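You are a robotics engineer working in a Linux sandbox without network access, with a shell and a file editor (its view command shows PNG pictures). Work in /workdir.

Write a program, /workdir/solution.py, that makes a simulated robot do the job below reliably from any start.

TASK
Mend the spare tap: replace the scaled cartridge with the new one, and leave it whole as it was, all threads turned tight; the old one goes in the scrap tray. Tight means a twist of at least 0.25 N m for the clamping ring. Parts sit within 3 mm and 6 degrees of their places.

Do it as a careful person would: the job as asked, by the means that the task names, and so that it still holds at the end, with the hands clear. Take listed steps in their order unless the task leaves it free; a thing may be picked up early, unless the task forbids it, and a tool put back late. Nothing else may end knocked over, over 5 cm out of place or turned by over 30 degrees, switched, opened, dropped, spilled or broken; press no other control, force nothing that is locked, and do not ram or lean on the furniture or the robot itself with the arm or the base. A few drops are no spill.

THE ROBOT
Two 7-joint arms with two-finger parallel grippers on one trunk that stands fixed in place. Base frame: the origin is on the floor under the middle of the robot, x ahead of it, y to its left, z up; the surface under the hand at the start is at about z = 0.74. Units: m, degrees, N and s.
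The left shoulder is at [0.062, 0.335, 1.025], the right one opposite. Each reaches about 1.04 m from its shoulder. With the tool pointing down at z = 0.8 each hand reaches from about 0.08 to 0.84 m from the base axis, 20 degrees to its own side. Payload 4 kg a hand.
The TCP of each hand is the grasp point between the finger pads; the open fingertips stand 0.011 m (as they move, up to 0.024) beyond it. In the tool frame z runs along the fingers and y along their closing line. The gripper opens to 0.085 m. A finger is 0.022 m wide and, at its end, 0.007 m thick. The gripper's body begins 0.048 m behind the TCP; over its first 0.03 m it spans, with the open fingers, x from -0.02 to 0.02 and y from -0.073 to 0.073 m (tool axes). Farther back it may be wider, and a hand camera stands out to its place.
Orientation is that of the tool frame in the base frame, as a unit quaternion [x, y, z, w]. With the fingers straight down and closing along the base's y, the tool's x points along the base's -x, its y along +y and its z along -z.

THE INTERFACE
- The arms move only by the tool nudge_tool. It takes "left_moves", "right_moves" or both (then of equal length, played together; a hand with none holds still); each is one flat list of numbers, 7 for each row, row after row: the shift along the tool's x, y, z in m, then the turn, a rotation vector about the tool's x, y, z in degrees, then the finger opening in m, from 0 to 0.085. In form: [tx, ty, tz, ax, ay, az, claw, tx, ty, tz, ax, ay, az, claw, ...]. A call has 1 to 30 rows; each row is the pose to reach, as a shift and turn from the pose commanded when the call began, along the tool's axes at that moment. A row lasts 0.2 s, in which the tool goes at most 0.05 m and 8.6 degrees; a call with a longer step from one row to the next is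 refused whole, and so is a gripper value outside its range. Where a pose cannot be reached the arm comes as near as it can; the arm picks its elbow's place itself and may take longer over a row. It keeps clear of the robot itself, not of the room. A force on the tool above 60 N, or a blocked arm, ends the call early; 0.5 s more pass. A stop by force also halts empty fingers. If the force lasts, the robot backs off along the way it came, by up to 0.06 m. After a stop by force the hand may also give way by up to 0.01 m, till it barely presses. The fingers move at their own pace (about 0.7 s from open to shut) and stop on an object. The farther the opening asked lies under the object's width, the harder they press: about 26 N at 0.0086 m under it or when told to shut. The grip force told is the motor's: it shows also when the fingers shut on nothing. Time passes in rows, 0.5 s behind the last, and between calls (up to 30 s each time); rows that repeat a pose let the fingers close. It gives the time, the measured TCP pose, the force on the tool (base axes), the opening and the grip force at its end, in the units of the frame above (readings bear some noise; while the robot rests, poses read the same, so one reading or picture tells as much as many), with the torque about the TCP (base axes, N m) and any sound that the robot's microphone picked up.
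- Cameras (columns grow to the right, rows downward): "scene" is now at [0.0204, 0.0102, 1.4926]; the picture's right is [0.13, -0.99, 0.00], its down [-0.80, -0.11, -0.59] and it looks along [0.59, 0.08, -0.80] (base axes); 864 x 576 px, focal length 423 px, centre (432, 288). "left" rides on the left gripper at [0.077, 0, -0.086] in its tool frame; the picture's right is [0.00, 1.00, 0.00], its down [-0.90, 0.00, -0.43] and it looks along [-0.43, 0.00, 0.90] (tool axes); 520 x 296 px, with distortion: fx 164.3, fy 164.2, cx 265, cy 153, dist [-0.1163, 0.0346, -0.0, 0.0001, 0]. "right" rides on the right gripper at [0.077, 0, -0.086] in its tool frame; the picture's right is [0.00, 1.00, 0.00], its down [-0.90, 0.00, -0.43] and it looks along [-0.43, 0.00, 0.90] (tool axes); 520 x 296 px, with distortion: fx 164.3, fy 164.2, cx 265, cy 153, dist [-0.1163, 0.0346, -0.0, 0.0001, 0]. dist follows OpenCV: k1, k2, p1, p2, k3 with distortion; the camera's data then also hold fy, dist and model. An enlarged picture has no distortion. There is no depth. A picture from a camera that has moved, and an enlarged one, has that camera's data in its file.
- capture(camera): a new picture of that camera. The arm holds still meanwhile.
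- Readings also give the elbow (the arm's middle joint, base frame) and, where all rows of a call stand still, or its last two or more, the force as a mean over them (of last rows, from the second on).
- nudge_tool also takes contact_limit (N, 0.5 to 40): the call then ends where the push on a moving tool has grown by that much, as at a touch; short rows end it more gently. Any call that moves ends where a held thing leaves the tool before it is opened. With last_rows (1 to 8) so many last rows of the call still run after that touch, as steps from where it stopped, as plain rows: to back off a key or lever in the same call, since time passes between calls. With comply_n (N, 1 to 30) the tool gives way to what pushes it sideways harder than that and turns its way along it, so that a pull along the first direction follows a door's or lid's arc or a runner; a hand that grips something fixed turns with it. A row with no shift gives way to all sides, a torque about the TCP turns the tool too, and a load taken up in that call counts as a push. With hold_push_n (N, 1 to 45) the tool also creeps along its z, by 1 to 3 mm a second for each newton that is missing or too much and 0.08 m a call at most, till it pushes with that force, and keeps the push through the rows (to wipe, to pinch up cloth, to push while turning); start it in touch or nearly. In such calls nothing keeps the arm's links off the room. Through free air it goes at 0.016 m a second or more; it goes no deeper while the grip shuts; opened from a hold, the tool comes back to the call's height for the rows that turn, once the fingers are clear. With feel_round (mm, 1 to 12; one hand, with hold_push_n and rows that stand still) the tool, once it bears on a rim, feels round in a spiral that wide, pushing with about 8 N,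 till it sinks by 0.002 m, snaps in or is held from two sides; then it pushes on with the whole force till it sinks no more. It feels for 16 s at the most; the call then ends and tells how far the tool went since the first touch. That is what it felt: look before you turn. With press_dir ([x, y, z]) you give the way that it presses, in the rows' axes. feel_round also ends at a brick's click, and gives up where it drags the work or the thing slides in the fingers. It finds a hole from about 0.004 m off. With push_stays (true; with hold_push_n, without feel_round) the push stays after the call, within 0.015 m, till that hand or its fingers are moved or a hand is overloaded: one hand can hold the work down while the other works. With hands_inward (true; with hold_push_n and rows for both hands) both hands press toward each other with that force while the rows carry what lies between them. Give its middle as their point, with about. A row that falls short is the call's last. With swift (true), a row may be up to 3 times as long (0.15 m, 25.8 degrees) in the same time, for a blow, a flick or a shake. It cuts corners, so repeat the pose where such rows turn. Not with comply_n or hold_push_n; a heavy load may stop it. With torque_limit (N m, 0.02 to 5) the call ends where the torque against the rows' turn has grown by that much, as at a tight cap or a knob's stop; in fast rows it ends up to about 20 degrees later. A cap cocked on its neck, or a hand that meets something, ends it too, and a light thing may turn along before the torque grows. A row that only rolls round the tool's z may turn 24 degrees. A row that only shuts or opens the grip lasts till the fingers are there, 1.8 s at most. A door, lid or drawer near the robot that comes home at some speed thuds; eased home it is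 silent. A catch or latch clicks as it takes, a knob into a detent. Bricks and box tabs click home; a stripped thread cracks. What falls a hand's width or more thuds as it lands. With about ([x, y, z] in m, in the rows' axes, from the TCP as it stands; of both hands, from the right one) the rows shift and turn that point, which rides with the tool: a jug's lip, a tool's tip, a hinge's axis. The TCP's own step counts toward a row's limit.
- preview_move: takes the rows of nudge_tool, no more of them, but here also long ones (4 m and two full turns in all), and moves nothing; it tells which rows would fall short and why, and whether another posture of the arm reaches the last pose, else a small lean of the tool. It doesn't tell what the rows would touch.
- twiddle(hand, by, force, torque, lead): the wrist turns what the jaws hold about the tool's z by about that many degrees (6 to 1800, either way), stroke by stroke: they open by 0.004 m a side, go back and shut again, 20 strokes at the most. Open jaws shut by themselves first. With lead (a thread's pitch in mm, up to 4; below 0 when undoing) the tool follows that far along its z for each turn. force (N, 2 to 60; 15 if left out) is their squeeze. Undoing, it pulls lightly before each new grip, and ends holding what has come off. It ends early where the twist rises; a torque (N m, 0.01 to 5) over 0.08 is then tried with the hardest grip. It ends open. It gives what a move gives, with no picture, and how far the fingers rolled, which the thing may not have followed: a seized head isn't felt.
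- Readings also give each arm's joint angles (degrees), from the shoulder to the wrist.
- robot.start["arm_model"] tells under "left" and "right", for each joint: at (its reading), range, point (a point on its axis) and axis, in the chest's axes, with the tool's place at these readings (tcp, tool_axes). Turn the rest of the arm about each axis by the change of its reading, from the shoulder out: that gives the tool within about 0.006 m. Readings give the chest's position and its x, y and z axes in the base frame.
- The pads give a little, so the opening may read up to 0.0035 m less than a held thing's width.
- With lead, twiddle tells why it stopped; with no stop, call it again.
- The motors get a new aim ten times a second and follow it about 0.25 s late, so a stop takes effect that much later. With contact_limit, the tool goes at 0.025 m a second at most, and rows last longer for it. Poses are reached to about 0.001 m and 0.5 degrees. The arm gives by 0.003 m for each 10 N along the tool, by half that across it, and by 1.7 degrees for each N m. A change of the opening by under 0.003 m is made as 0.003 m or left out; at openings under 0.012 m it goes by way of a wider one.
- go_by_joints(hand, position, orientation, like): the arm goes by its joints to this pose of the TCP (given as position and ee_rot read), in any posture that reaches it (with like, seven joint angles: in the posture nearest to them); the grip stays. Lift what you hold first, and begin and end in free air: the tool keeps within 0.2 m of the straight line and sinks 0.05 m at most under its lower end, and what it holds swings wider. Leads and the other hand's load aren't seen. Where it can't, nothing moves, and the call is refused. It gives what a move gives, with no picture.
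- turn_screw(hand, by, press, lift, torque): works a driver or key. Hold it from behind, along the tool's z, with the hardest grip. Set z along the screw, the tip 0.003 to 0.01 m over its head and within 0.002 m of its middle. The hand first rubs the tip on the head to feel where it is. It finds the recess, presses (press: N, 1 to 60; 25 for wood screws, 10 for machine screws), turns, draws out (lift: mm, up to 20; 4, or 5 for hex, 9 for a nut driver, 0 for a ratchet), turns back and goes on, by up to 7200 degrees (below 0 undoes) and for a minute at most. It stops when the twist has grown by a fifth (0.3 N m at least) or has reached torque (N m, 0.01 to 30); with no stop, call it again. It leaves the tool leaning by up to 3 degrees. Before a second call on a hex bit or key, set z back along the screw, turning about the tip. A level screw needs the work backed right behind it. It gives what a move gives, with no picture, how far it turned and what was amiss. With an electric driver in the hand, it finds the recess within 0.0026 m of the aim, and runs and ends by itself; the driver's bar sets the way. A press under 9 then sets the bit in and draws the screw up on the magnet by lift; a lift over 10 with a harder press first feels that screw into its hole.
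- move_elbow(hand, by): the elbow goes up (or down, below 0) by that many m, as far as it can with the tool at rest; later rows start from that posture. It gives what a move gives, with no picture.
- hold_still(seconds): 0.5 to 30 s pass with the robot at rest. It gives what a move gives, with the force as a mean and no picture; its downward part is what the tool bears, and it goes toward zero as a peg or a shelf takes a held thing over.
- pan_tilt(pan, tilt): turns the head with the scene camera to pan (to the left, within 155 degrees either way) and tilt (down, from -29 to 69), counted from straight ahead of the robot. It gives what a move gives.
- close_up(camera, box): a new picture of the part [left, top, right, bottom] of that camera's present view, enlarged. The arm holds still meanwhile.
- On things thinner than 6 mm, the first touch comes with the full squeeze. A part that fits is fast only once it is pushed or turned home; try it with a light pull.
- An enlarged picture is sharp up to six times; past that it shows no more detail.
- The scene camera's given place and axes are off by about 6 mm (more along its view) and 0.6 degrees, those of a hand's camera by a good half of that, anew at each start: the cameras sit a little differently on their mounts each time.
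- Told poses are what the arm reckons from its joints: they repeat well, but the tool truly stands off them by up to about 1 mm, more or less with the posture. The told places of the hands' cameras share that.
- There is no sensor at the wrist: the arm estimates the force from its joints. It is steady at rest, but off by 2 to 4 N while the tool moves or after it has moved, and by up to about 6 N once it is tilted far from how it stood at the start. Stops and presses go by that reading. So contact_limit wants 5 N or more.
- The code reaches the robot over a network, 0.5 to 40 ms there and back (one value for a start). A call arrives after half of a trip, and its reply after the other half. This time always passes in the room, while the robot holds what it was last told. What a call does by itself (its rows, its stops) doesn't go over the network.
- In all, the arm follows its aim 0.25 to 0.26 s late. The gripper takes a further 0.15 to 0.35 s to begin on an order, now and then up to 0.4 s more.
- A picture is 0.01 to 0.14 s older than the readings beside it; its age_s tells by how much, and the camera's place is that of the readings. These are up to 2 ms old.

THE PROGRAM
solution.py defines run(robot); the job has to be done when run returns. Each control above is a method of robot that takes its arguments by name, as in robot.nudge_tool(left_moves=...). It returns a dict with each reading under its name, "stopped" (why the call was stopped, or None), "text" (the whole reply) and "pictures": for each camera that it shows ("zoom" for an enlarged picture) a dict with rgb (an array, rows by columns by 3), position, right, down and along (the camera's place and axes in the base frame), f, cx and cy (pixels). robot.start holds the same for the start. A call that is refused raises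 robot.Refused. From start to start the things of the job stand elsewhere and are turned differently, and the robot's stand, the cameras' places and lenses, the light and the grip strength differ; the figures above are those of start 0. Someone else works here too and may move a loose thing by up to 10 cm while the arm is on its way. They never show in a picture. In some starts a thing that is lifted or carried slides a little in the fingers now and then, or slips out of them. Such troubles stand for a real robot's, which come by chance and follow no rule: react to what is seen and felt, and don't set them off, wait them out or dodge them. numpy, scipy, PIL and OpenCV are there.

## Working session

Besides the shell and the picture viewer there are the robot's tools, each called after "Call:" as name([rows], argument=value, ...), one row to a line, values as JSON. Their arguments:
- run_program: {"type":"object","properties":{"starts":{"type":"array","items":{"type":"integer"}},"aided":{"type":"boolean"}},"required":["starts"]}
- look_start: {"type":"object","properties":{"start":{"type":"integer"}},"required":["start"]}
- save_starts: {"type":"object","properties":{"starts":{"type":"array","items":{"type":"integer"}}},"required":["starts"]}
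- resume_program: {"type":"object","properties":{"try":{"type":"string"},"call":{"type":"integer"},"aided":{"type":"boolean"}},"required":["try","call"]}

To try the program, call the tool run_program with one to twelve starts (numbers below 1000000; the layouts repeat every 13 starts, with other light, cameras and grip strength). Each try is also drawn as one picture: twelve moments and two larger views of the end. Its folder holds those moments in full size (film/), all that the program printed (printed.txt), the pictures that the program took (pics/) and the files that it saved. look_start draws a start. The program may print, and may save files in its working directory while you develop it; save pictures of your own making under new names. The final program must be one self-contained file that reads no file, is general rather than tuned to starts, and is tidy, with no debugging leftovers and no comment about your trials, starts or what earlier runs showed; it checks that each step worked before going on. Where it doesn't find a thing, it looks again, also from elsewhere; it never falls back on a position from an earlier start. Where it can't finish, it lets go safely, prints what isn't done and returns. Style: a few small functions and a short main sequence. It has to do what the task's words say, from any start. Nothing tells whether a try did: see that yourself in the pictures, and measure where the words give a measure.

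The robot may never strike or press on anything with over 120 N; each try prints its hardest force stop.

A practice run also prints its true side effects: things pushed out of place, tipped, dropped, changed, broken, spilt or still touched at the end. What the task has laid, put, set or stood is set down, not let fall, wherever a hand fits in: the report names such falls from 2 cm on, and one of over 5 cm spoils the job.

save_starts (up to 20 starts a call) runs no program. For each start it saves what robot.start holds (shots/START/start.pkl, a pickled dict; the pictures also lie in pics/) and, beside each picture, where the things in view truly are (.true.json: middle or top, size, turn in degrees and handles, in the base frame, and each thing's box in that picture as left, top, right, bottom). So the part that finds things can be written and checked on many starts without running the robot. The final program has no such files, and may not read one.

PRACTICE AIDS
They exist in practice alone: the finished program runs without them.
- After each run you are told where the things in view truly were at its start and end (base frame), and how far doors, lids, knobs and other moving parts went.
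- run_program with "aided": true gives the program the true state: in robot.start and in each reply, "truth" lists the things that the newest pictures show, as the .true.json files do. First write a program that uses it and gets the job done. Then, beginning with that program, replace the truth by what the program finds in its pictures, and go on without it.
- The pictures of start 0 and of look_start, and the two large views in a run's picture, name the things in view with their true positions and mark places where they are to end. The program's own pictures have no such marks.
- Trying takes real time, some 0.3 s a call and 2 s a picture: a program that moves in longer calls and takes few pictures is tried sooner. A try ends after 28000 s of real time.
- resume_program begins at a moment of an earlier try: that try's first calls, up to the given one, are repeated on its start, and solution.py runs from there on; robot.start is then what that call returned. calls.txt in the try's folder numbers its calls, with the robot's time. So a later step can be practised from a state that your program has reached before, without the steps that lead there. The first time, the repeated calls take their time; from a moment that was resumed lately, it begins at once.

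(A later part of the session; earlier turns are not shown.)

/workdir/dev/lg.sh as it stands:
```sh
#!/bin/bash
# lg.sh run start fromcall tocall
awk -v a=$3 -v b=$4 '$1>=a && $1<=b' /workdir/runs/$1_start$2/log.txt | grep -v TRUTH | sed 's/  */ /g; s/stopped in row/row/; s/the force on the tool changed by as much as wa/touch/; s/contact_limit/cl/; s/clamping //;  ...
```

```bash
cd /workdir/runs; ls -d 042_*; for d in 042_*; do echo "== $d"; grep -hE "INJECTED|MISHAP|STEP|FOUND|END" $d/log.txt | cut -c1-150 | awk '/STEP/{s=$0;next}{if(s)print s; s=""; print}' | head -24; done
```

```text
042_start53018
042_start53024
042_start64
042_start65
042_start66
042_start67
042_start68
042_start70
042_start71
042_start72
042_start73
042_start74
== 042_start53018
  16   28.4 STEP lay_ready new cartridge real 33
  27   45.6 FOUND new cartridge views 3 at [ 0.4124 -0.0078  0.7649] match 0.57 [ 0.4025 -0.0126  0.7588] tilt 90 TRUE [0.402, -0.01, 0.759] tilt 90
  50   99.1 FOUND new cartridge views 3 at [ 0.3539 -0.2     0.7549] match 0.61 [ 0.356  -0.2005  0.7754] tilt 0 TRUE [0.356, -0.199, 0.775] tilt 0
  72  146.8 FOUND new cartridge views 3 at [ 0.4089 -0.0513  0.7549] match 0.70 [ 0.4075 -0.0521  0.7754] tilt 0 TRUE [0.407, -0.051, 0.775] tilt 0
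 177  333.3 STEP screw_on clamping ring real 352
 180  340.0 MISHAP the clamping ring is not where it was
 191  359.5 FOUND clamping ring views 3 at [ 0.3338 -0.1016  0.7549] match 0.86 [ 0.3422 -0.1092  0.7474] tilt 0 TRUE [0.343, -0.108, 0.747] tilt 0
 260  465.2 STEP press_on shroud real 497
 272  483.8 INJECTED catch on shroud
 277  490.2 MISHAP the shroud slipped out of the hand
 288  508.4 FOUND shroud views 3 at [0.5929 0.0569 0.7649] match 0.15 [0.5928 0.0533 0.7884] tilt 0 TRUE [0.593, 0.06, 0.879] tilt 0
 297  523.6 FOUND shroud views 3 at [0.5929 0.0587 0.8929] match 0.67 [0.5931 0.0593 0.8778] tilt 0 TRUE [0.593, 0.06, 0.879] tilt 0
 338  587.2 STEP inspect  real 645
 342  595.6 END real 654
== 042_start53024
  16   27.9 STEP lay_ready new cartridge real 34
  27   45.1 FOUND new cartridge views 3 at [0.4954 0.0048 0.7657] match 0.60 [0.4942 0.0042 0.7842] tilt 0 TRUE [0.491, 0.001, 0.783] tilt 0
  38   72.7 STEP take_off shroud real 82
  45   83.9 INJECTED catch lift shroud
  51   93.5 MISHAP the shroud slipped out of the hand
  62  111.5 FOUND shroud views 3 at [0.5623 0.1522 0.7851] match 0.32 [0.5886 0.1662 0.7667] tilt 94 TRUE [0.593, 0.113, 0.879] tilt 0
  72  135.5 FOUND shroud views 3 at [0.5558 0.0773 0.7868] match 0.18 [0.5855 0.1003 0.8021] tilt 90 TRUE [0.593, 0.113, 0.879] tilt 0
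  81  162.0 FOUND shroud views 3 at [0.6297 0.0137 0.777 ] match 0.18 [0.6317 0.0321 0.7622] tilt 180 TRUE [0.593, 0.113, 0.879] tilt 0
  90  183.2 FOUND shroud views 3 at [0.5638 0.0242 0.7865] match 0.15 [0.5602 0.0248 0.7892] tilt 0 TRUE [0.593, 0.113, 0.879] tilt 0
  99  203.7 FOUND shroud views 3 at [0.5936 0.1116 0.7657] match 0.14 [0.5978 0.1089 0.7938] tilt 152 TRUE [0.593, 0.113, 0.879] tilt 0
 108  218.1 FOUND shroud views 3 at [0.5944 0.1109 0.8937] match 0.60 [0.5941 0.1143 0.8791] tilt 1 TRUE [0.593, 0.113, 0.879] tilt 0
 284  493.9 STEP press_on shroud real 616
 296  512.4 INJECTED catch on shroud
 301  519.1 MISHAP the shroud slipped out of the hand
 313  539.4 FOUND shroud views 3 at [0.5623 0.1543 0.7857] match 0.32 [0.5678 0.1663 0.7661] tilt 94 TRUE [0.594, 0.113, 0.879] tilt 0
 322  562.3 FOUND shroud views 3 at [0.5572 0.0803 0.7875] match 0.21 [0.5807 0.1129 0.7668] tilt 152 TRUE [0.594, 0.113, 0.879] tilt 0
 331  583.3 FOUND shroud views 3 at [0.554  0.0224 0.7806] match 0.17 [0.5584 0.0164 0.7751] tilt 90 TRUE [0.594, 0.113, 0.879] tilt 0
 340  606.9 FOUND shroud views 3 at [0.634  0.0121 0.7752] match 0.18 [0.6327 0.0327 0.7622] tilt 180 TRUE [0.594, 0.113, 0.879] tilt 0
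 349  629.6 FOUND shroud views 3 at [0.5947 0.1139 0.7657] match 0.15 [0.595  0.1008 0.7892] tilt 180 TRUE [0.594, 0.113, 0.879] tilt 0
 358  643.6 FOUND shroud views 3 at [0.5941 0.1141 0.8937] match 0.64 [0.5944 0.1143 0.8788] tilt 0 TRUE [0.594, 0.113, 0.879] tilt 0
 399  707.2 STEP inspect  real 910
 403  715.2 END real 917
== 042_start64
  15   27.0 STEP lay_ready new cartridge real 32
  27   46.0 FOUND new cartridge views 3 at [ 0.5275 -0.2308  0.7646] match 0.60 [ 0.5121 -0.2347  0.7585] tilt 90 TRUE [0.512, -0.236, 0.757] tilt 90
  52   99.5 FOUND new cartridge views 3 at [ 0.5197 -0.1133  0.7546] match 0.62 [ 0.5146 -0.1126  0.7751] tilt 0 TRUE [0.514, -0.116, 0.775] tilt 0
  63  122.2 STEP take_off shroud real 124
  70  133.7 INJECTED catch lift shroud
  76  141.1 MISHAP the shroud slipped out of the hand
  87  163.7 FOUND shroud views 3 at [ 0.6923 -0.0872  0.7646] match 0.21 [ 0.689  -0.0785  0.7927] tilt 152 TRUE [0.693, -0.09, 0.879] tilt 0
  96  181.9 FOUND shroud views 3 at [ 0.6929 -0.0884  0.8926] match 0.61 [ 0.6926 -0.0889  0.8777] tilt 1 TRUE [0.693, -0.09, 0.879] tilt 0
 317  554.0 STEP inspect  real 615
 321  567.7 END real 626
== 042_start65
  15   25.9 STEP lay_ready new cartridge real 32
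  27   49.6 FOUND new cartridge views 3 at [ 0.4799 -0.1145  0.7645] match 0.53 [ 0.4703 -0.1176  0.7584] tilt 90 TRUE [0.471, -0.118, 0.757] tilt 90
  36   76.7 INJECTED catch down new cartridge
  41   83.2 MISHAP the new cartridge slipped out of the hand
  52  101.3 FOUND new cartridge views 3 at [ 0.4683 -0.0104  0.7545] match 0.61 [ 0.4672 -0.0103  0.775 ] tilt 0 TRUE [0.466, -0.012, 0.775] tilt 0
  63  123.5 STEP take_off shroud real 123
  70  134.9 INJECTED catch lift shroud
  76  143.7 MISHAP the shroud slipped out of the hand
  87  165.4 FOUND shroud views 3 at [ 0.5126 -0.1153  0.7558] match 0.06 [ 0.5006 -0.1349  0.753 ] tilt 0 TRUE [0.643, 0.06, 0.879] tilt 0
  96  184.1 FOUND shroud views 3 at [0.6431 0.0583 0.7645] match 0.18 [0.6491 0.0671 0.7926] tilt 152 TRUE [0.643, 0.06, 0.879] tilt 0
 105  201.6 FOUND shroud views 3 at [0.6428 0.0594 0.8925] match 0.59 [0.6426 0.0596 0.878 ] tilt 1 TRUE [0.643, 0.06, 0.879] tilt 0
 161  307.4 STEP take_off clamping ring real 328
 162  308.9 INJECTED catch lift clamping ring
 168  316.9 MISHAP the clamping ring slipped out of the hand
 179  338.9 FOUND clamping ring views 3 at [0.6441 0.06   0.7645] match 0.00 [0.6135 0.0426 0.782 ] tilt 0 TRUE [0.642, 0.061, 0.881] tilt 3
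 188  354.7 FOUND clamping ring views 3 at [0.643  0.0603 0.8925] match 0.59 [0.6425 0.0618 0.879 ] tilt 3 TRUE [0.642, 0.061, 0.881] tilt 3
 201  382.6 STEP scrap scaled cartridge real 398
 209  394.0 MISHAP the fingers missed the scaled cartridge
 218  403.9 FOUND tap views 3 at [0.643  0.0288 0.7645] match 0.51 [0.6428 0.0298 0.8115] tilt 0 TRUE [0.643, 0.026, 0.812] tilt 0
 226  420.3 MISHAP the fingers missed the scaled cartridge
 235  432.3 FOUND tap views 3 at [0.6433 0.0278 0.7645] match 0.51 [0.6429 0.0301 0.8115] tilt 0 TRUE [0.643, 0.026, 0.812] tilt 0
 245  453.9 MISHAP the fingers missed the scaled cartridge
 255  469.7 FOUND tap views 3 at [0.6447 0.0286 0.7645] match 0.50 [0.6426 0.0296 0.8115] tilt 0 TRUE [0.643, 0.026, 0.812] tilt 0
 267  494.9 FOUND tap views 3 at [0.6423 0.0298 0.8115] match 0.53 [0.6429 0.0299 0.8115] tilt 0 TRUE [0.643, 0.026, 0.812] tilt 0
== 042_start66
  16   28.3 STEP lay_ready new cartridge real 29
  27   45.6 FOUND new cartridge views 3 at [0.4275 0.0158 0.7653] match 0.54 [0.417  0.0192 0.7592] tilt 90 TRUE [0.416, 0.019, 0.756] tilt 90
  51   97.3 FOUND new cartridge views 3 at [ 0.4145 -0.0611  0.7553] match 0.56 [ 0.4141 -0.058   0.7758] tilt 0 TRUE [0.415, -0.058, 0.775] tilt 0
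  62  119.4 STEP take_off shroud real 105
  69  131.0 INJECTED catch lift shroud
  74  138.8 MISHAP the shroud slipped out of the hand
  85  156.6 FOUND shroud views 3 at [0.5932 0.0586 0.7653] match 0.15 [0.5937 0.0543 0.7934] tilt 152 TRUE [0.593, 0.06, 0.879] tilt 0
  94  171.7 FOUND shroud views 3 at [0.5938 0.06   0.8933] match 0.60 [0.5939 0.061  0.8789] tilt 0 TRUE [0.593, 0.06, 0.879] tilt 0
 190  347.2 STEP screw_on clamping ring real 351
 202  365.9 INJECTED catch on clamping ring
 207  372.2 MISHAP the clamping ring slipped out of the hand
 218  389.9 FOUND clamping ring views 3 at [0.597  0.0617 0.7653] match 0.00 [0.5665 0.0314 0.7828] tilt 0 TRUE [0.593, 0.06, 0.878] tilt 0
 227  403.9 FOUND clamping ring views 3 at [0.5955 0.0605 0.8933] match 0.75 [0.5939 0.0613 0.8777] tilt 1 TRUE [0.593, 0.06, 0.878] tilt 0
 235  422.6 MISHAP the arm met something on its way
 240  429.6 MISHAP the clamping ring slipped out of the hand
 252  482.3 FOUND clamping ring views 3 at [ 0.6153 -0.0195  0.784 ] match 0.00 [ 0.6363 -0.008   0.7828] tilt 0 TRUE [0.587, 0.067, 0.878] tilt 0
 262  515.4 FOUND clamping ring views 3 at [ 0.6549 -0.0437  0.7634] match 0.00  TRUE [0.587, 0.067, 0.878] tilt 0
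 271  542.5 FOUND clamping ring views 3 at [0.5542 0.1013 0.7803] match 0.00 [0.5846 0.0741 0.7828] tilt 0 TRUE [0.587, 0.067, 0.878] tilt 0
 281  571.8 FOUND clamping ring views 3 at [0.5751 0.0242 0.7903] match -0.00 [0.555  0.0361 0.7828] tilt 0 TRUE [0.587, 0.067, 0.878] tilt 0
 290  600.8 FOUND clamping ring views 3 at [0.5888 0.0644 0.7653] match 0.17 [0.5857 0.0581 0.7928] tilt 152 TRUE [0.587, 0.067, 0.878] tilt 0
 299  624.0 FOUND clamping ring views 3 at [0.5955 0.0605 0.8933] match 0.72 [0.588  0.0679 0.8778] tilt 2 TRUE [0.587, 0.067, 0.878] tilt 0
 320  698.5 FOUND clamping ring views 3 at [ 0.6149 -0.0192  0.7841] match 0.00  TRUE [0.587, 0.067, 0.878] tilt 0
 330  725.1 FOUND clamping ring views 3 at [ 0.6549 -0.0435  0.7634] match 0.00  TRUE [0.587, 0.067, 0.878] tilt 0
 339  752.2 FOUND clamping ring views 3 at [0.5524 0.1008 0.7801] match 0.00 [0.5836 0.0736 0.7828] tilt 0 TRUE [0.587, 0.067, 0.878] tilt 0
== 042_start67
  15   26.6 STEP lay_ready new cartridge real 33
  26   43.9 FOUND new cartridge views 3 at [ 0.567  -0.2932  0.7644] match 0.63 [ 0.5622 -0.2911  0.7829] tilt 0 TRUE [0.562, -0.29, 0.783] tilt 0
  37   65.0 STEP take_off shroud real 71
  44   76.5 INJECTED catch lift shroud
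  50   86.4 MISHAP the shroud slipped out of the hand
  61  104.4 FOUND shroud views 3 at [ 0.5983 -0.007   0.7825] match 0.28 [ 0.6287 -0.0357  0.7655] tilt 152 TRUE [0.641, -0.039, 0.879] tilt 0
  70  125.2 FOUND shroud views 3 at [0.6593 0.0116 0.7818] match 0.21 [0.6275 0.0119 0.7738] tilt 90 TRUE [0.641, -0.039, 0.879] tilt 0
  79  147.7 FOUND shroud views 3 at [ 0.5929 -0.0649  0.7795] match 0.27 [ 0.5936 -0.0527  0.7738] tilt 90 TRUE [0.641, -0.039, 0.879] tilt 0
  88  173.5 FOUND shroud views 3 at [ 0.6726 -0.0974  0.7847] match 0.24 [ 0.6418 -0.096   0.8009] tilt 112 TRUE [0.641, -0.039, 0.879] tilt 0
  97  190.2 FOUND shroud views 3 at [ 0.6407 -0.0389  0.7644] match 0.23 [ 0.6359 -0.0357  0.7925] tilt 152 TRUE [0.641, -0.039, 0.879] tilt 0
 106  207.4 FOUND shroud views 3 at [ 0.6429 -0.0399  0.8924] match 0.64 [ 0.641  -0.0398  0.8779] tilt 0 TRUE [0.641, -0.039, 0.879] tilt 0
 162  311.8 STEP take_off clamping ring real 395
 163  313.1 INJECTED catch lift clamping ring
 168  320.8 MISHAP the clamping ring slipped out of the hand
 180  340.5 FOUND clamping ring views 3 at [ 0.5989 -0.0075  0.7837] match -0.00 [0.5955 0.0042 0.7819] tilt 0 TRUE [0.641, -0.038, 0.881] tilt 3
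 189  364.1 FOUND clamping ring views 3 at [ 0.6692 -0.099   0.7849] match 0.00 [ 0.663  -0.1289  0.7819] tilt 0 TRUE [0.641, -0.038, 0.881] tilt 3
 198  379.4 FOUND clamping ring views 3 at [ 0.5886 -0.0652  0.7784] match -0.00 [ 0.6019 -0.068   0.7819] tilt 0 TRUE [0.641, -0.038, 0.881] tilt 3
 207  397.3 FOUND clamping ring views 3 at [0.6597 0.0126 0.7827] match 0.00  TRUE [0.641, -0.038, 0.881] tilt 3
 216  409.9 FOUND clamping ring views 3 at [ 0.6403 -0.0395  0.7644] match -0.00 [ 0.6105 -0.0694  0.7819] tilt 0 TRUE [0.641, -0.038, 0.881] tilt 3
 225  425.6 FOUND clamping ring views 3 at [ 0.6399 -0.0393  0.8924] match 0.70 [ 0.6407 -0.0388  0.8795] tilt 4 TRUE [0.641, -0.038, 0.881] tilt 3
 237  452.3 STEP scrap scaled cartridge real 551
 245  463.7 MISHAP the fingers missed the scaled cartridge
 254  477.6 FOUND tap views 3 at [ 0.6415 -0.0721  0.7644] match 0.52 [ 0.641  -0.0713  0.8114] tilt 0 TRUE [0.641, -0.073, 0.812] tilt 0
 262  491.0 MISHAP the fingers missed the scaled cartridge
== 042_start68
  15   26.9 STEP lay_ready new cartridge real 33
  26   44.1 FOUND new cartridge views 3 at [ 0.548  -0.2862  0.765 ] match 0.64 [ 0.5431 -0.2823  0.7835] tilt 0 TRUE [0.542, -0.283, 0.783] tilt 0
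  37   66.6 STEP take_off shroud real 71
  44   78.0 INJECTED catch lift shroud
  50   86.7 MISHAP the shroud slipped out of the hand
  62  106.7 FOUND shroud views 3 at [ 0.6434 -0.0379  0.765 ] match 0.20 [ 0.6399 -0.0343  0.7885] tilt 0 TRUE [0.643, -0.04, 0.879] tilt 0
  71  123.8 FOUND shroud views 3 at [ 0.6436 -0.0385  0.893 ] match 0.63 [ 0.6439 -0.0393  0.8783] tilt 0 TRUE [0.643, -0.04, 0.879] tilt 0
 122  226.6 STEP take_off clamping ring real 260
 123  227.9 INJECTED catch lift clamping ring
 128  235.8 MISHAP the clamping ring slipped out of the hand
 140  255.9 FOUND clamping ring views 3 at [ 0.6439 -0.0392  0.765 ] match 0.16 [ 0.6117 -0.0694  0.7981] tilt 90 TRUE [0.643, -0.039, 0.881] tilt 3
 149  271.1 FOUND clamping ring views 3 at [ 0.6434 -0.0398  0.893 ] match 0.71 [ 0.6441 -0.0388  0.8797] tilt 4 TRUE [0.643, -0.039, 0.881] tilt 3
 161  298.4 STEP scrap scaled cartridge real 331
 169  309.8 MISHAP the fingers missed the scaled cartridge
 178  323.8 FOUND tap views 3 at [ 0.644  -0.0709  0.765 ] match 0.54 [ 0.6443 -0.071   0.812 ] tilt 0 TRUE [0.643, -0.074, 0.812] tilt 0
 186  336.8 MISHAP the fingers missed the scaled cartridge
 195  352.1 FOUND tap views 3 at [ 0.6442 -0.0706  0.765 ] match 0.55 [ 0.6441 -0.071   0.812 ] tilt 0 TRUE [0.643, -0.074, 0.812] tilt 0
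 203  364.7 MISHAP the fingers missed the scaled cartridge
 212  382.2 FOUND tap views 3 at [ 0.6439 -0.0711  0.765 ] match 0.54 [ 0.6443 -0.071   0.812 ] tilt 0 TRUE [0.643, -0.074, 0.812] tilt 0
 224  407.7 FOUND tap views 3 at [ 0.6449 -0.0713  0.812 ] match 0.52 [ 0.6444 -0.0708  0.812 ] tilt 0 TRUE [0.643, -0.074, 0.812] tilt 0
 232  421.1 MISHAP the fingers missed the scaled cartridge
 241  434.9 FOUND tap views 3 at [ 0.6443 -0.071   0.765 ] match 0.54 [ 0.6443 -0.0711  0.812 ] tilt 0 TRUE [0.643, -0.074, 0.812] tilt 0
 253  461.3 FOUND tap views 3 at [ 0.6448 -0.0714  0.812 ] match 0.51 [ 0.6443 -0.0709  0.812 ] tilt 0 TRUE [0.643, -0.074, 0.812] tilt 0
 289  589.7 FOUND tap views 3 at [0.209  0.2387 0.804 ] match 0.08 [0.2086 0.2678 0.804 ] tilt 0
== 042_start70
  15   26.6 STEP lay_ready new cartridge real 24
  26   42.7 FOUND new cartridge views 3 at [ 0.5634 -0.2049  0.7651] match 0.67 [ 0.5575 -0.2002  0.7836] tilt 0 TRUE [0.556, -0.203, 0.783] tilt 0
  35   72.0 INJECTED catch down new cartridge
  40   77.4 MISHAP the new cartridge slipped out of the hand
  51   95.4 FOUND new cartridge views 3 at [ 0.4628 -0.0294  0.7551] match 0.66 [ 0.4606 -0.0279  0.7756] tilt 0 TRUE [0.459, -0.03, 0.775] tilt 0
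  62  116.6 STEP take_off shroud real 109
  69  127.9 INJECTED catch lift shroud
  75  137.2 MISHAP the shroud slipped out of the hand
  86  157.1 FOUND shroud views 3 at [0.6115 0.0996 0.784 ] match 0.23 [0.6348 0.0813 0.7714] tilt 132 TRUE [0.642, 0.061, 0.879] tilt 0
  95  181.1 FOUND shroud views 3 at [0.6722 0.1161 0.7769] match 0.23 [0.6777 0.1148 0.7662] tilt 152 TRUE [0.642, 0.061, 0.879] tilt 0
 105  208.6 FOUND shroud views 3 at [0.5902 0.0465 0.7778] match 0.28 [0.5941 0.0588 0.7745] tilt 90 TRUE [0.642, 0.061, 0.879] tilt 0
 114  233.4 FOUND shroud views 3 at [0.6417 0.059  0.7651] match 0.20 [0.6481 0.0685 0.7932] tilt 152 TRUE [0.642, 0.061, 0.879] tilt 0
 123  250.9 FOUND shroud views 3 at [0.6429 0.0585 0.8931] match 0.68 [0.642  0.0604 0.8778] tilt 1 TRUE [0.642, 0.061, 0.879] tilt 0
 180  358.4 STEP take_off clamping ring real 431
 185  364.0 MISHAP the clamping ring slipped out of the hand
 196  384.6 FOUND clamping ring views 3 at [0.6051 0.0938 0.7845] match 0.21 [0.6354 0.0675 0.7826] tilt 180 TRUE [0.642, 0.061, 0.878] tilt 0
 205  404.7 FOUND clamping ring views 3 at [0.5981 0.0358 0.781 ] match -0.00 [0.6017 0.024  0.7826] tilt 0 TRUE [0.642, 0.061, 0.878] tilt 0
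 215  428.5 FOUND clamping ring views 3 at [0.6634 0.116  0.7808] match 0.00  TRUE [0.642, 0.061, 0.878] tilt 0
 224  442.9 FOUND clamping ring views 3 at [0.6761 0.0079 0.7849] match 0.16 [0.6449 0.0083 0.7712] tilt 90 TRUE [0.642, 0.061, 0.878] tilt 0
 233  464.6 FOUND clamping ring views 3 at [0.6402 0.0589 0.7651] match 0.00 [0.6109 0.0294 0.7826] tilt 0 TRUE [0.642, 0.061, 0.878] tilt 0
 242  480.7 FOUND clamping ring views 3 at [0.6406 0.0599 0.8931] match 0.82 [0.642  0.0604 0.8773] tilt 1 TRUE [0.642, 0.061, 0.878] tilt 0
 249  497.5 INJECTED catch lift clamping ring
 255  506.4 MISHAP the clamping ring slipped out of the hand
 266  526.3 FOUND clamping ring views 3 at [0.6055 0.0943 0.7845] match 0.22 [0.6357 0.0679 0.7826] tilt 180 TRUE [0.642, 0.061, 0.878] tilt 0
== 042_start71
  16   27.6 STEP lay_ready new cartridge real 23
  27   44.1 FOUND new cartridge views 3 at [ 0.5109 -0.3047  0.7651] match 0.64 [ 0.5046 -0.3014  0.7836] tilt 0 TRUE [0.503, -0.302, 0.783] tilt 0
  27   44.1 STEP take_off lever real 38
  38   62.1 MISHAP the lever slipped out of the hand
  49   77.6 FOUND lever views 3 at [ 0.3529 -0.0686  0.7551] match 0.58 [ 0.3609 -0.0779  0.753 ] tilt 0 TRUE [0.36, -0.079, 0.753] tilt 0
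  49   77.6 STEP take_off shroud real 72
  56   93.1 INJECTED catch lift shroud
  62  103.3 MISHAP the shroud slipped out of the hand
  73  120.3 FOUND shroud views 3 at [ 0.561  -0.0457  0.7851] match 0.28 [ 0.5856 -0.0758  0.7662] tilt 152 TRUE [0.592, -0.089, 0.879] tilt 0
  82  143.9 FOUND shroud views 3 at [ 0.5556 -0.1268  0.7886] match 0.17 [ 0.5566 -0.1209  0.7724] tilt 28 TRUE [0.592, -0.089, 0.879] tilt 0
  91  168.2 FOUND shroud views 3 at [ 0.566  -0.184   0.7814] match 0.16 [ 0.5554 -0.1743  0.7662] tilt 152 TRUE [0.592, -0.089, 0.879] tilt 0
 101  188.3 FOUND shroud views 3 at [ 0.6187 -0.0293  0.7766] match 0.24 [ 0.5884 -0.0382  0.7745] tilt 90 TRUE [0.592, -0.089, 0.879] tilt 0
 110  210.8 FOUND shroud views 3 at [ 0.5922 -0.0893  0.7651] match 0.22 [ 0.5896 -0.0863  0.7886] tilt 0 TRUE [0.592, -0.089, 0.879] tilt 0
 119  227.4 FOUND shroud views 3 at [ 0.5932 -0.0892  0.8931] match 0.66 [ 0.5926 -0.0891  0.8785] tilt 1 TRUE [0.592, -0.089, 0.879] tilt 0
 178  336.2 STEP take_off clamping ring real 417
 183  341.7 MISHAP the clamping ring slipped out of the hand
 196  362.3 FOUND clamping ring views 3 at [ 0.5599 -0.0453  0.7844] match -0.00 [ 0.5508 -0.0546  0.7826] tilt 0 TRUE [0.593, -0.089, 0.878] tilt 0
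 205  380.3 FOUND clamping ring views 3 at [ 0.6201 -0.0321  0.7783] match 0.00  TRUE [0.593, -0.089, 0.878] tilt 0
 215  398.9 FOUND clamping ring views 3 at [ 0.563  -0.1694  0.784 ] match -0.00 [ 0.5631 -0.1397  0.7826] tilt 0
 225  422.9 FOUND clamping ring views 3 at [ 0.5928 -0.0885  0.7651] match 0.00 [ 0.5626 -0.1188  0.7826] tilt 0 TRUE [0.593, -0.089, 0.878] tilt 0
 234  436.8 FOUND clamping ring views 3 at [ 0.5923 -0.0892  0.8931] match 0.87 [ 0.5926 -0.0893  0.8773] tilt 1 TRUE [0.593, -0.089, 0.878] tilt 0
 241  453.4 INJECTED catch lift clamping ring
 247  462.2 MISHAP the clamping ring slipped out of the hand
 258  479.3 FOUND clamping ring views 3 at [ 0.5597 -0.0448  0.7842] match 0.00  TRUE [0.593, -0.089, 0.878] tilt 0
== 042_start72
  15   28.0 STEP lay_ready new cartridge real 29
  28   56.5 FOUND new cartridge views 3 at [ 0.5449 -0.1572  0.7653] match 0.63 [ 0.5423 -0.159   0.7838] tilt 0 TRUE [0.543, -0.159, 0.783] tilt 0
  39   81.1 STEP take_off shroud real 75
  46   92.6 INJECTED catch lift shroud
  52  101.3 MISHAP the shroud slipped out of the hand
  64  121.6 FOUND shroud views 3 at [0.6426 0.0094 0.7653] match 0.19 [0.639  0.0097 0.7888] tilt 0 TRUE [0.643, 0.01, 0.879] tilt 0
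  73  137.7 FOUND shroud views 3 at [0.6428 0.0091 0.8933] match 0.64 [0.6426 0.0106 0.8784] tilt 0 TRUE [0.643, 0.01, 0.879] tilt 0
 290  489.9 STEP inspect  real 524
 294  498.9 END real 533
== 042_start73
  15   26.1 STEP lay_ready new cartridge real 23
  26   42.8 FOUND new cartridge views 3 at [ 0.6169 -0.2299  0.7659] match 0.61 [ 0.6129 -0.2278  0.7844] tilt 0 TRUE [0.611, -0.227, 0.783] tilt 0
  50   97.9 FOUND new cartridge views 3 at [ 0.4623 -0.0723  0.7559] match 0.63 [ 0.4632 -0.073   0.7764] tilt 0 TRUE [0.461, -0.075, 0.775] tilt 0
  61  119.2 STEP take_off shroud real 108
  68  130.7 INJECTED catch lift shroud
  74  140.1 MISHAP the shroud slipped out of the hand
  86  160.1 FOUND shroud views 3 at [0.6431 0.0099 0.7659] match 0.19 [0.6399 0.0108 0.7894] tilt 0 TRUE [0.643, 0.01, 0.879] tilt 0
  95  177.3 FOUND shroud views 3 at [0.6431 0.0102 0.8939] match 0.57 [0.643  0.0112 0.8798] tilt 1 TRUE [0.643, 0.01, 0.879] tilt 0
 153  289.7 STEP take_off clamping ring real 317
 154  291.0 INJECTED catch lift clamping ring
 159  298.7 MISHAP the clamping ring slipped out of the hand
 170  317.9 FOUND clamping ring views 3 at [0.6426 0.0127 0.7659] match 0.00 [ 0.6126 -0.0174  0.7834] tilt 0 TRUE [0.643, 0.012, 0.881] tilt 3
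 179  332.7 FOUND clamping ring views 3 at [0.6422 0.0118 0.8939] match 0.60 [0.6428 0.0127 0.8808] tilt 3 TRUE [0.643, 0.012, 0.881] tilt 3
 191  359.7 STEP scrap scaled cartridge real 386
 199  370.9 MISHAP the fingers missed the scaled cartridge
 210  388.5 FOUND tap views 3 at [ 0.6427 -0.0203  0.7659] match 0.51 [ 0.6431 -0.0203  0.8129] tilt 0 TRUE [0.643, -0.023, 0.812] tilt 0
 218  402.4 MISHAP the fingers missed the scaled cartridge
 228  419.8 FOUND tap views 3 at [ 0.6433 -0.0204  0.7659] match 0.53 [ 0.6432 -0.0201  0.8129] tilt 0 TRUE [0.643, -0.023, 0.812] tilt 0
 236  432.2 MISHAP the fingers missed the scaled cartridge
 246  451.9 FOUND tap views 3 at [ 0.6436 -0.0209  0.7659] match 0.53 [ 0.6433 -0.0201  0.8129] tilt 0 TRUE [0.643, -0.023, 0.812] tilt 0
 259  483.4 FOUND tap views 3 at [ 0.6426 -0.019   0.8129] match 0.51 [ 0.6431 -0.0196  0.8129] tilt 0 TRUE [0.643, -0.023, 0.812] tilt 0
 267  499.7 MISHAP the fingers missed the scaled cartridge
 277  515.0 FOUND tap views 3 at [ 0.643  -0.0203  0.7659] match 0.53 [ 0.6432 -0.02    0.8129] tilt 0 TRUE [0.643, -0.023, 0.812] tilt 0
 290  546.4 FOUND tap views 3 at [ 0.6428 -0.019   0.8129] match 0.50 [ 0.6432 -0.0195  0.8129] tilt 0 TRUE [0.643, -0.023, 0.812] tilt 0
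== 042_start74
  15   26.6 STEP lay_ready new cartridge real 25
  28   54.1 FOUND new cartridge views 3 at [ 0.5439 -0.1531  0.7646] match 0.63 [ 0.5438 -0.1512  0.7831] tilt 0 TRUE [0.541, -0.154, 0.783] tilt 0
  39   78.7 STEP take_off shroud real 71
  46   90.4 INJECTED catch lift shroud
  52   99.7 MISHAP the shroud slipped out of the hand
  63  119.9 FOUND shroud views 3 at [0.6023 0.099  0.782 ] match 0.22 [0.6239 0.0732 0.7709] tilt 132 TRUE [0.642, 0.06, 0.879] tilt 0
  73  144.3 FOUND shroud views 3 at [0.663  0.1192 0.7795] match 0.25 [0.6808 0.1135 0.7657] tilt 152 TRUE [0.642, 0.06, 0.879] tilt 0
  83  172.5 FOUND shroud views 3 at [0.59   0.0467 0.7772] match 0.29 [0.5944 0.0586 0.774 ] tilt 90 TRUE [0.642, 0.06, 0.879] tilt 0
  92  197.7 FOUND shroud views 3 at [0.6422 0.0608 0.7646] match 0.19 [0.6484 0.0725 0.7927] tilt 152 TRUE [0.642, 0.06, 0.879] tilt 0
 101  216.0 FOUND shroud views 3 at [0.6429 0.0606 0.8926] match 0.65 [0.6424 0.0623 0.877 ] tilt 1 TRUE [0.642, 0.06, 0.879] tilt 0
 155  322.1 STEP take_off clamping ring real 395
 156  323.4 INJECTED catch lift clamping ring
 161  331.1 MISHAP the clamping ring slipped out of the hand
 172  352.1 FOUND clamping ring views 3 at [0.605  0.1014 0.7825] match -0.00 [0.6024 0.0951 0.7821] tilt 0 TRUE [0.642, 0.062, 0.881] tilt 3
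 182  375.0 FOUND clamping ring views 3 at [0.6672 0.1204 0.7778] match 0.00 [0.6891 0.1108 0.7551] tilt 0 TRUE [0.642, 0.062, 0.881] tilt 3
 192  399.8 FOUND clamping ring views 3 at [0.594  0.0475 0.7785] match -0.00 [0.6034 0.0289 0.7821] tilt 0 TRUE [0.642, 0.062, 0.881] tilt 3
 201  422.2 FOUND clamping ring views 3 at [0.6425 0.063  0.7646] match 0.00 [0.6129 0.0447 0.7821] tilt 0 TRUE [0.642, 0.062, 0.881] tilt 3
 210  438.7 FOUND clamping ring views 3 at [0.6422 0.0619 0.8926] match 0.64 [0.642  0.0636 0.8793] tilt 1 TRUE [0.642, 0.062, 0.881] tilt 3
 222  465.9 STEP scrap scaled cartridge real 565
 230  477.1 MISHAP the fingers missed the scaled cartridge
 239  487.3 FOUND tap views 3 at [0.6424 0.0301 0.7646] match 0.51 [0.6428 0.0318 0.8116] tilt 0 TRUE [0.642, 0.027, 0.812] tilt 0
 247  503.9 MISHAP the fingers missed the scaled cartridge
 256  516.2 FOUND tap views 3 at [0.6433 0.0304 0.7646] match 0.53 [0.6428 0.0314 0.8116] tilt 0 TRUE [0.642, 0.027, 0.812] tilt 0
 265  535.9 MISHAP the fingers missed the scaled cartridge
```

```bash
cd /workdir/dev; W=230 ./lg.sh 042 70 168 186; echo; W=230 ./lg.sh 042 71 170 184; echo; W=230 ./lg.sh 042 65 155 210
```

```text
 168 335.0 l p=[0.6405 0.0594 0.8932] h=-158.5 tilt=0.3 err=[-0.1 -0.3 0.4] F=[-3.9, 0.0, -0.4] Tz=-0.26 w=0.0611 wr=113 q56=43,84 
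 169 336.6 l p=[0.6404 0.0597 0.8934] h=-158.5 tilt=0.2 err= F=[-3.8, -0.1, -0.1] Tz=-0.22 w=0.0481 wr=113 q56=43,84 
 170 337.3 l p=[0.6404 0.0597 0.8934] h=-158.5 tilt=0.2 err=[ 0. 0. -1.5] F=[-3.0, -0.5, -3.8] Tz=-0.21 w=0.0481 wr=114 q56=43,84 
 171 342.0 l p=[0.6411 0.0618 0.8945] h=110.2 tilt=0.4 err= F=[-1.7, 3.8, -5.9] Tz=-0.03 w=0.0481 wr=-111 q56=-50,87 
 171 342.0 turned -269 stopped False ring z 0.0042
 172 343.9 l p=[0.6411 0.0618 0.8947] h=110.4 tilt=0.5 err= F=[-1.0, -0.1, -1.7] Tz=-0.02 w=0.0611 wr=-111 q56=-50,87 
 173 348.5 l p=[0.641 0.0601 0.8949] h=-156.8 tilt=0.4 err= F=[-3.8, 1.8, -0.7] Tz=-0.15 w=0.0611 wr=108 q56=54,88 
 175 349.5 FIT 46 tap match=0.61 col=0.75 p=[0.6406 0.0599 0.7481] h=-89.1 tilt=0.0 TRUE [0.642, 0.027, 0.812] yaw 1.0 tilt 0 err=[-0.8 -0. 0.1]
 176 350.5 l p=[0.6403 0.0599 0.8938] h=-156.6 tilt=0.3 err=[-0.3 -0. -0.2] F=[-4.2, 1.4, -1.2] Tz=0.03 w=0.0611 wr=108 q56=54,88 
 177 352.3 l p=[0.6407 0.0596 0.894 ] h=-156.5 tilt=0.2 err= F=[-3.4, 2.0, -0.6] Tz=0.13 w=0.0476 wr=108 q56=54,88 
 178 353.0 l p=[0.6407 0.0596 0.894 ] h=-156.5 tilt=0.2 err=[-0. -0. -1.5] F=[-3.1, 1.8, -2.5] Tz=0.13 w=0.0476 wr=108 q56=54,88 
 179 357.5 l p=[0.6411 0.0609 0.8958] h=106.5 tilt=0.3 err= F=[0.5, 0.8, -1.0] Tz=-0.2 w=0.0476 wr=-109 q56=-46,85 
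 179 357.5 turned -263 stopped False ring z 0.0046
 180 358.4 l p=[0.6406 0.0594 0.9032] h=106.1 tilt=0.2 err=[-0.5 -1.5 -0.6] F=[-2.7, 1.5, -2.3] Tz=-0.16 w=0.0476 wr=-110 q56=-45,86 {'cl': 6} 
 180 358.4 STEP take_off ring real 431
 181 359.6 l p=[0.6407 0.0599 0.9242] h=106.1 tilt=0.2 err=[0.1 0.5 1. ] F=[-2.8, -1.5, -1.9] Tz=-0.19 w=0.0372 wr=-111 q56=-44,89 ['row 4 (left hand): the held thing left the tool; the commanded pose is now the measured o']
 182 360.4 l p=[0.6408 0.0602 0.9242] h=105.8 tilt=0.1 err= F=[-2.8, -1.2, -1.8] Tz=-0.33 w=0.0099 wr=-110 q56=-44,89 
 183 361.4 l p=[0.6409 0.0602 0.9241] h=105.8 tilt=0.0 err=[ 0.1 0. 79.9] F=[-3.0, -1.5, -1.7] Tz=-0.43 w=0.0099 wr=-110 q56=-44,89 {'cl': 6} ['row 3 (left hand): touchs asked; the commanded p']
 184 363.1 l p=[0.6409 0.0603 0.924 ] h=106.0 tilt=0.0 err= F=[-2.7, -1.2, -1.9] Tz=-0.23 w=0.0668 wr=-111 q56=-44,89 
 185 364.0 l p=[0.6406 0.0601 0.9691] h=106.1 tilt=0.2 err=[-0.3 -0.2 0.1] F=[-2.4, -0.5, -1.2] Tz=-0.21 w=0.0668 wr=-113 q56=-43,95 
 185 364.0 MISHAP the ring slipped out of the hand
 186 369.5 l p=[0.3603 0.3306 1.0852] h=-60.0 tilt=0.3 err=[0.3 0.6 0.2] F=[-2.9, -1.9, -1.4] Tz=-0.07 w=0.0668 wr=59 q56=1,81 

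 170 322.6 r p=[ 0.5924 -0.089 0.8955] h=148.9 tilt=0.2 err= F=[0.1, 1.6, 1.2] Tz=0.06 w=0.0612 wr=-95 q56=48,80 
 171 326.7 r p=[ 0.5918 -0.0887 0.8952] h=-101.6 tilt=0.2 err= F=[-0.4, 0.7, 0.2] Tz=0.03 w=0.0612 wr=95 q56=-48,81 
 173 327.7 FIT 55 tap match=0.62 col=0.72 p=[ 0.5923 -0.0892 0.7481] h=-89.8 tilt=0.0 TRUE [0.593, -0.123, 0.812] yaw 0.0 tilt 0 err=[-0.6 0.8 0.1]
 174 328.7 r p=[ 0.5922 -0.0888 0.8939] h=-101.4 tilt=0.2 err=[-0.1 0.4 -0.4] F=[-0.1, -0.3, 0.3] Tz=0.08 w=0.0612 wr=95 q56=-48,81 
 175 330.3 r p=[ 0.5925 -0.0891 0.894 ] h=-101.6 tilt=0.4 err= F=[-0.7, 0.1, 0.4] Tz=0.01 w=0.0472 wr=95 q56=-48,81 
 176 331.0 r p=[ 0.5924 -0.0894 0.8953] h=-101.6 tilt=0.4 err=[-0.1 -0.3 -0.2] F=[-0.6, 0.4, 0.1] Tz=-0.01 w=0.0472 wr=95 q56=-48,81 
 177 335.1 r p=[ 0.5925 -0.0895 0.8962] h=149.1 tilt=0.1 err= F=[0.0, 1.2, 0.8] Tz=0.08 w=0.0472 wr=-96 q56=47,80 
 177 335.1 turned -251 stopped False ring z 0.0046
 178 336.2 r p=[ 0.5926 -0.0892 0.9037] h=148.9 tilt=0.1 err=[ 0.1 0.3 -0.5] F=[-0.8, 1.0, -0.1] Tz=-0.11 w=0.0472 wr=-96 q56=46,80 {'cl': 6} 
 178 336.2 STEP take_off ring real 417
 179 337.4 r p=[ 0.593 -0.0888 0.9243] h=149.0 tilt=0.1 err=[0.4 0.4 0.6] F=[0.3, 1.3, 2.0] Tz=-0.08 w=0.028 wr=-98 q56=45,83 ['row 4 (right hand): the held thing left the tool; the commanded pose is now the measured ']
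 180 338.1 r p=[ 0.5929 -0.0887 0.9242] h=149.0 tilt=0.2 err= F=[0.3, 0.9, 1.8] Tz=-0.07 w=0.0124 wr=-98 q56=45,83 
 181 339.1 r p=[ 0.5928 -0.0887 0.9242] h=149.0 tilt=0.2 err=[-0.1 -0. 80. ] F=[0.2, 0.9, 1.8] Tz=-0.06 w=0.0124 wr=-98 q56=45,83 {'cl': 6} ['row 3 (right hand): touchs asked; the commanded ']
 182 340.8 r p=[ 0.5928 -0.0886 0.9242] h=149.0 tilt=0.2 err= F=[0.5, 1.3, 1.7] Tz=-0.07 w=0.0668 wr=-98 q56=45,83 
 183 341.7 r p=[ 0.5932 -0.0885 0.9691] h=149.0 tilt=0.2 err=[ 0.3 0. -0.1] F=[0.1, 1.1, -0.8] Tz=0.0 w=0.0668 wr=-100 q56=43,88 
 183 341.7 MISHAP the ring slipped out of the hand
 184 346.0 r p=[ 0.359 -0.3294 1.0842] h=59.9 tilt=0.5 err=[-1. 0.6 -0.8] F=[-0.4, 0.0, 2.2] Tz=0.02 w=0.0668 wr=-62 q56=-1,80 

 155 298.3 l p=[0.6431 0.0608 0.8945] h=-156.5 tilt=0.2 err=[0.1 0.5 1.2] F=[-0.5, 0.2, -0.3] Tz=-0.11 w=0.0616 wr=110 q56=50,87 
 156 299.0 l p=[0.6429 0.06 0.8925] h=-156.5 tilt=0.1 err=[-0.1 -0.3 -0.8] F=[-0.5, 1.1, -0.5] Tz=-0.01 w=0.0616 wr=109 q56=50,86 
 157 299.7 l p=[0.6426 0.0599 0.8933] h=-156.6 tilt=0.1 err=[-0.4 -0.4 -0. ] F=[-0.8, 1.1, -1.9] Tz=0.08 w=0.0616 wr=109 q56=50,86 
 158 301.3 l p=[0.6427 0.0596 0.8937] h=-156.8 tilt=0.2 err= F=[-2.0, -0.8, -1.7] Tz=-0.02 w=0.0476 wr=110 q56=50,86 
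 159 302.0 l p=[0.6427 0.0596 0.8937] h=-156.8 tilt=0.2 err=[-0. 0. -1.5] F=[-1.6, -1.1, -3.6] Tz=-0.03 w=0.0476 wr=110 q56=50,86 
 160 306.5 l p=[0.6428 0.0604 0.8944] h=108.1 tilt=0.2 err= F=[-0.9, 1.6, -2.0] Tz=-0.06 w=0.0476 wr=-110 q56=-49,87 
 160 306.5 turned -265 stopped False ring z 0.0046
 161 307.4 l p=[0.6425 0.0599 0.9022] h=107.8 tilt=0.2 err=[-0.3 -0.5 -0.2] F=[-0.2, 0.5, -2.5] Tz=-0.11 w=0.0476 wr=-110 q56=-48,88 {'cl': 6} 
 161 307.4 STEP take_off ring real 328
 162 308.9 l p=[0.6427 0.0603 0.9221] h=107.8 tilt=0.3 err=[ 0.2 0.4 -0.1] F=[0.6, 0.1, -2.0] Tz=-0.05 w=0.0476 wr=-111 q56=-48,91 
 162 308.9 INJECTED catch lift ring
 163 309.7 l p=[0.6431 0.0602 0.9259] h=107.8 tilt=0.2 err=[ 0.4 -0.1 1.3] F=[-0.7, -1.5, -1.7] Tz=-0.05 w=0.0476 wr=-112 q56=-48,91 {'cl': 10} 
 164 312.6 l p=[0.644 0.0602 0.9412] h=107.8 tilt=0.2 err=[0. 0. 0.] F=[0.0, -0.5, -3.2] Tz=-0.02 w=0.0088 wr=-112 q56=-47,93 {'inj': 1} 
 165 313.3 l p=[0.6435 0.06 0.9404] h=107.8 tilt=0.3 err= F=[0.3, -0.6, -2.7] Tz=-0.02 w=0.0088 wr=-112 q56=-47,93 
 166 314.5 l p=[0.6432 0.0601 0.9343] h=107.8 tilt=0.2 err=[-0.3 0.1 73.9] F=[0.7, 2.2, -2.2] Tz=0.01 w=0.0088 wr=-112 q56=-47,92 {'cl': 6} ['row 4 (left hand): touchs asked; the commanded p']
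 167 316.0 l p=[0.6432 0.0599 0.9343] h=107.8 tilt=0.2 err= F=[0.6, 1.7, -2.1] Tz=0.01 w=0.0671 wr=-112 q56=-47,92 
 168 316.9 l p=[0.6426 0.0607 0.9798] h=107.8 tilt=0.1 err=[-0.7 0.7 0.5] F=[0.8, 0.4, -1.3] Tz=-0.06 w=0.0671 wr=-115 q56=-46,98 
 168 316.9 MISHAP the ring slipped out of the hand
 169 322.4 l p=[0.3611 0.3295 1.0852] h=-60.1 tilt=0.3 err=[ 1.1 -0.5 0.2] F=[0.6, 0.9, -2.3] Tz=-0.07 w=0.0671 wr=58 q56=2,81 
 171 327.4 l p=[0.6448 0.1365 0.9756] h=-89.7 tilt=0.3 err=[0.7 0.1 1.1] F=[-0.6, -0.2, -1.9] Tz=-0.14 w=0.0853 wr=83 q56=-22,87 
 174 330.9 l p=[ 0.5922 -0.0277 0.974 ] h=-120.3 tilt=0.2 err=[-1.2 0.1 -0.5] F=[-1.2, 2.5, -0.8] Tz=-0.08 w=0.0853 wr=94 q56=-19,90 
 177 337.9 l p=[0.6954 0.1479 0.9735] h=60.0 tilt=0.1 err=[ 0.6 0. -1. ] F=[-1.4, -1.2, -3.5] Tz=-0.11 w=0.0853 wr=-63 q56=-43,99 
 179 338.9 FIT 33 ring match=0.04 col=0.00 p=[0.6135 0.0426 0.7745] h=-88.5 tilt=0.0 TRUE [0.642, 0.061, 0.881] yaw -162.0 tilt 3 err=[-28.5 -18.4 -99. ]
 179 338.9 FIT 34 ring match=0.03 col=0.00 p=[0.6146 0.0219 0.7976] h=-78.9 tilt=90.0 TRUE [0.642, 0.061, 0.881] yaw -162.0 tilt 3 err=[-28.9 -31.7 -83.4]
 179 338.9 FIT 35 ring match=0.05 col=0.00 p=[0.6143 0.03 0.7895] h=89.8 tilt=180.0 TRUE [0.642, 0.061, 0.881] yaw -162.0 tilt 3 err=[-27.7 -31. -99. ]
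 179 338.9 FIT 36 ring match=0.05 col=0.01 p=[0.616 0.0394 0.7854] h=-73.4 tilt=28.0 TRUE [0.642, 0.061, 0.881] yaw -162.0 tilt 3 err=[-27. -18.2 -89. ]
 179 338.9 FOUND ring views 3 at [0.6441 0.06 0.7645] match 0.00 [0.6135 0.0426 0.782 ] tilt 0 TRUE [0.642, 0.061, 0.881] tilt 3
 180 346.7 l p=[0.6435 0.1365 0.9753] h=-89.8 tilt=0.2 err=[ 0.5 -0.1 0.8] F=[0.3, -0.3, -2.2] Tz=-0.05 w=0.0853 wr=83 q56=-22,86 
 183 349.9 l p=[0.6422 0.0357 0.9744] h=-90.3 tilt=0.3 err=[-0.8 0.1 -0.1] F=[-0.6, -0.6, -0.4] Tz=-0.17 w=0.0853 wr=72 q56=-22,93 
 186 353.7 l p=[0.6643 0.0483 0.9738] h=-29.8 tilt=0.2 err=[-0. 0.4 -0.7] F=[0.2, 1.6, -1.3] Tz=-0.05 w=0.0853 wr=14 q56=-31,98 
 188 354.7 FIT 37 ring match=0.50 col=0.86 p=[0.6423 0.0615 0.8715] h=-88.4 tilt=2.6 TRUE [0.642, 0.061, 0.881] yaw -162.0 tilt 3 err=[ 0.5 0.8 -2. ]
 188 354.7 FIT 38 ring match=0.46 col=0.87 p=[0.6416 0.0612 0.8723] h=-89.2 tilt=6.6 TRUE [0.642, 0.061, 0.881] yaw -162.0 tilt 3 err=[ 0.3 0.8 -1.2]
 188 354.7 FOUND ring views 3 at [0.643 0.0603 0.8925] match 0.59 [0.6425 0.0618 0.879 ] tilt 3 TRUE [0.642, 0.061, 0.881] tilt 3
 189 363.4 l p=[0.6433 0.0634 0.9347] h=-88.3 tilt=2.5 err=[-0.2 -0.6 0.1] F=[0.5, 1.4, -1.6] Tz=-0.05 w=0.0684 wr=75 q56=-24,85 
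 191 364.4 FIT 39 ring match=0.43 col=0.78 p=[0.6423 0.0612 0.8715] h=-87.3 tilt=2.6 TRUE [0.642, 0.061, 0.881] yaw -162.0 tilt 3 err=[ 0.4 0.5 -2. ]
 191 364.4 FIT 40 ring match=0.48 col=0.79 p=[0.6427 0.0603 0.8728] h=-86.9 tilt=3.5 TRUE [0.642, 0.061, 0.881] yaw -162.0 tilt 3 err=[ 0.6 -0.2 -0.7]
 192 365.7 l p=[0.6433 0.0631 0.9291] h=-87.4 tilt=2.6 err=[-0. -0.5 -0.5] F=[-0.4, 0.8, -2.0] Tz=-0.08 w=0.0684 wr=75 q56=-24,84 
 193 368.0 l p=[0.6431 0.0629 0.894 ] h=-87.4 tilt=2.6 err=[ 0.4 0.8 -0.6] F=[0.6, -0.4, -0.5] Tz=-0.03 w=0.0684 wr=76 q56=-24,79 {'cl': 8} 
 194 369.8 l p=[0.6431 0.0629 0.8947] h=-87.4 tilt=2.6 err= F=[0.8, 0.3, -0.2] Tz=0.0 w=0.0481 wr=76 q56=-24,79 
 195 371.1 l p=[0.6428 0.0623 0.915 ] h=-87.4 tilt=2.6 err=[-0.3 -0.6 0.3] F=[0.0, 2.4, -1.3] Tz=-0.21 w=0.0481 wr=76 q56=-25,82 
 196 373.0 l p=[0.6431 0.0624 0.9374] h=-87.4 tilt=2.6 err=[0.3 0.1 0.1] F=[-0.4, -1.3, -2.1] Tz=-0.08 w=0.0481 wr=75 q56=-25,85 {'cl': 10} 
 197 377.0 l p=[0.4582 0.2451 0.7927] h=-60.3 tilt=0.3 err=[-0.5 -0.1 -0.1] F=[0.7, 1.2, -2.7] Tz=-0.08 w=0.0481 wr=79 q56=-32,36 
 198 378.0 l p=[0.4583 0.2451 0.7924] h=-60.3 tilt=0.3 err=[0. 0. 0.] F=[0.3, -0.4, -1.5] Tz=-0.12 w=0.0481 wr=75 q56=-28,35 {'elbow': 1} ['left hand out of reach, approached as far as the arm can: row 1']
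 199 380.6 l p=[0.4589 0.2453 0.762 ] h=-59.7 tilt=0.3 err=[0.2 0.1 7.2] F=[1.4, 0.1, -3.4] Tz=0.03 w=0.0481 wr=76 q56=-30,30 {'cl': 6} ['row 10 (left hand): touchs asked; the commanded ']
 199 380.6 set down ring high -0.0008
 200 381.7 l p=[0.4589 0.2453 0.762 ] h=-59.7 tilt=0.3 err= F=[1.0, -0.1, -2.5] Tz=0.03 w=0.0681 wr=76 q56=-30,30 
 201 382.6 l p=[0.4587 0.2454 0.808 ] h=-59.7 tilt=0.1 err=[0. 0.1 1. ] F=[-1.2, -0.8, -2.6] Tz=-0.1 w=0.0681 wr=73 q56=-26,38 
 201 382.6 STEP scrap scaled real 398
 202 386.4 l p=[0.642 0.06 0.9548] h=-89.7 tilt=0.4 err=[-1. -0.3 -1. ] F=[-0.8, -0.3, -0.8] Tz=0.01 w=0.0291 wr=73 q56=-18,87 
 204 387.4 FIT 41 tap match=0.47 col=0.89 p=[0.6427 0.0603 0.7475] h=-89.4 tilt=0.0 TRUE [0.643, 0.026, 0.812] yaw 0.0 tilt 0 err=[ 0.1 1.3 -0.5]
 205 388.6 l p=[0.6431 0.0596 0.9505] h=-89.4 tilt=0.1 err=[ 0.4 -0.7 -0.3] F=[-1.0, -1.0, -1.5] Tz=-0.09 w=0.0291 wr=73 q56=-18,86 
 206 390.9 l p=[0.6429 0.0604 0.9164] h=-89.4 tilt=0.1 err=[0.2 0.1 0.6] F=[2.3, 0.5, -1.1] Tz=-0.09 w=0.0291 wr=74 q56=-18,81 {'cl': 8} 
 207 392.0 l p=[0.6428 0.0603 0.9165] h=-89.5 tilt=0.2 err= F=[2.0, 0.4, -1.1] Tz=-0.08 w=0.0247 wr=74 q56=-18,81 
 208 393.1 l p=[0.6428 0.0603 0.9165] h=-89.5 tilt=0.2 err= F=[2.2, 0.1, -1.3] Tz=-0.08 w=0.0455 wr=74 q56=-18,81 
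 209 394.0 l p=[0.6434 0.0606 0.9609] h=-89.4 tilt=0.1 err=[ 0.6 0.2 -0.6] F=[-1.7, -0.5, -3.3] Tz=-0.02 w=0.0455 wr=72 q56=-17,88 
 209 394.0 MISHAP the fingers missed the scaled
 210 395.6 l p=[0.643 0.1049 0.9747] h=-90.0 tilt=0.1 err=[-0. -0.2 0.2] F=[0.5, -0.3, -2.7] Tz=-0.04 w=0.0853 wr=78 q56=-18,87 
```

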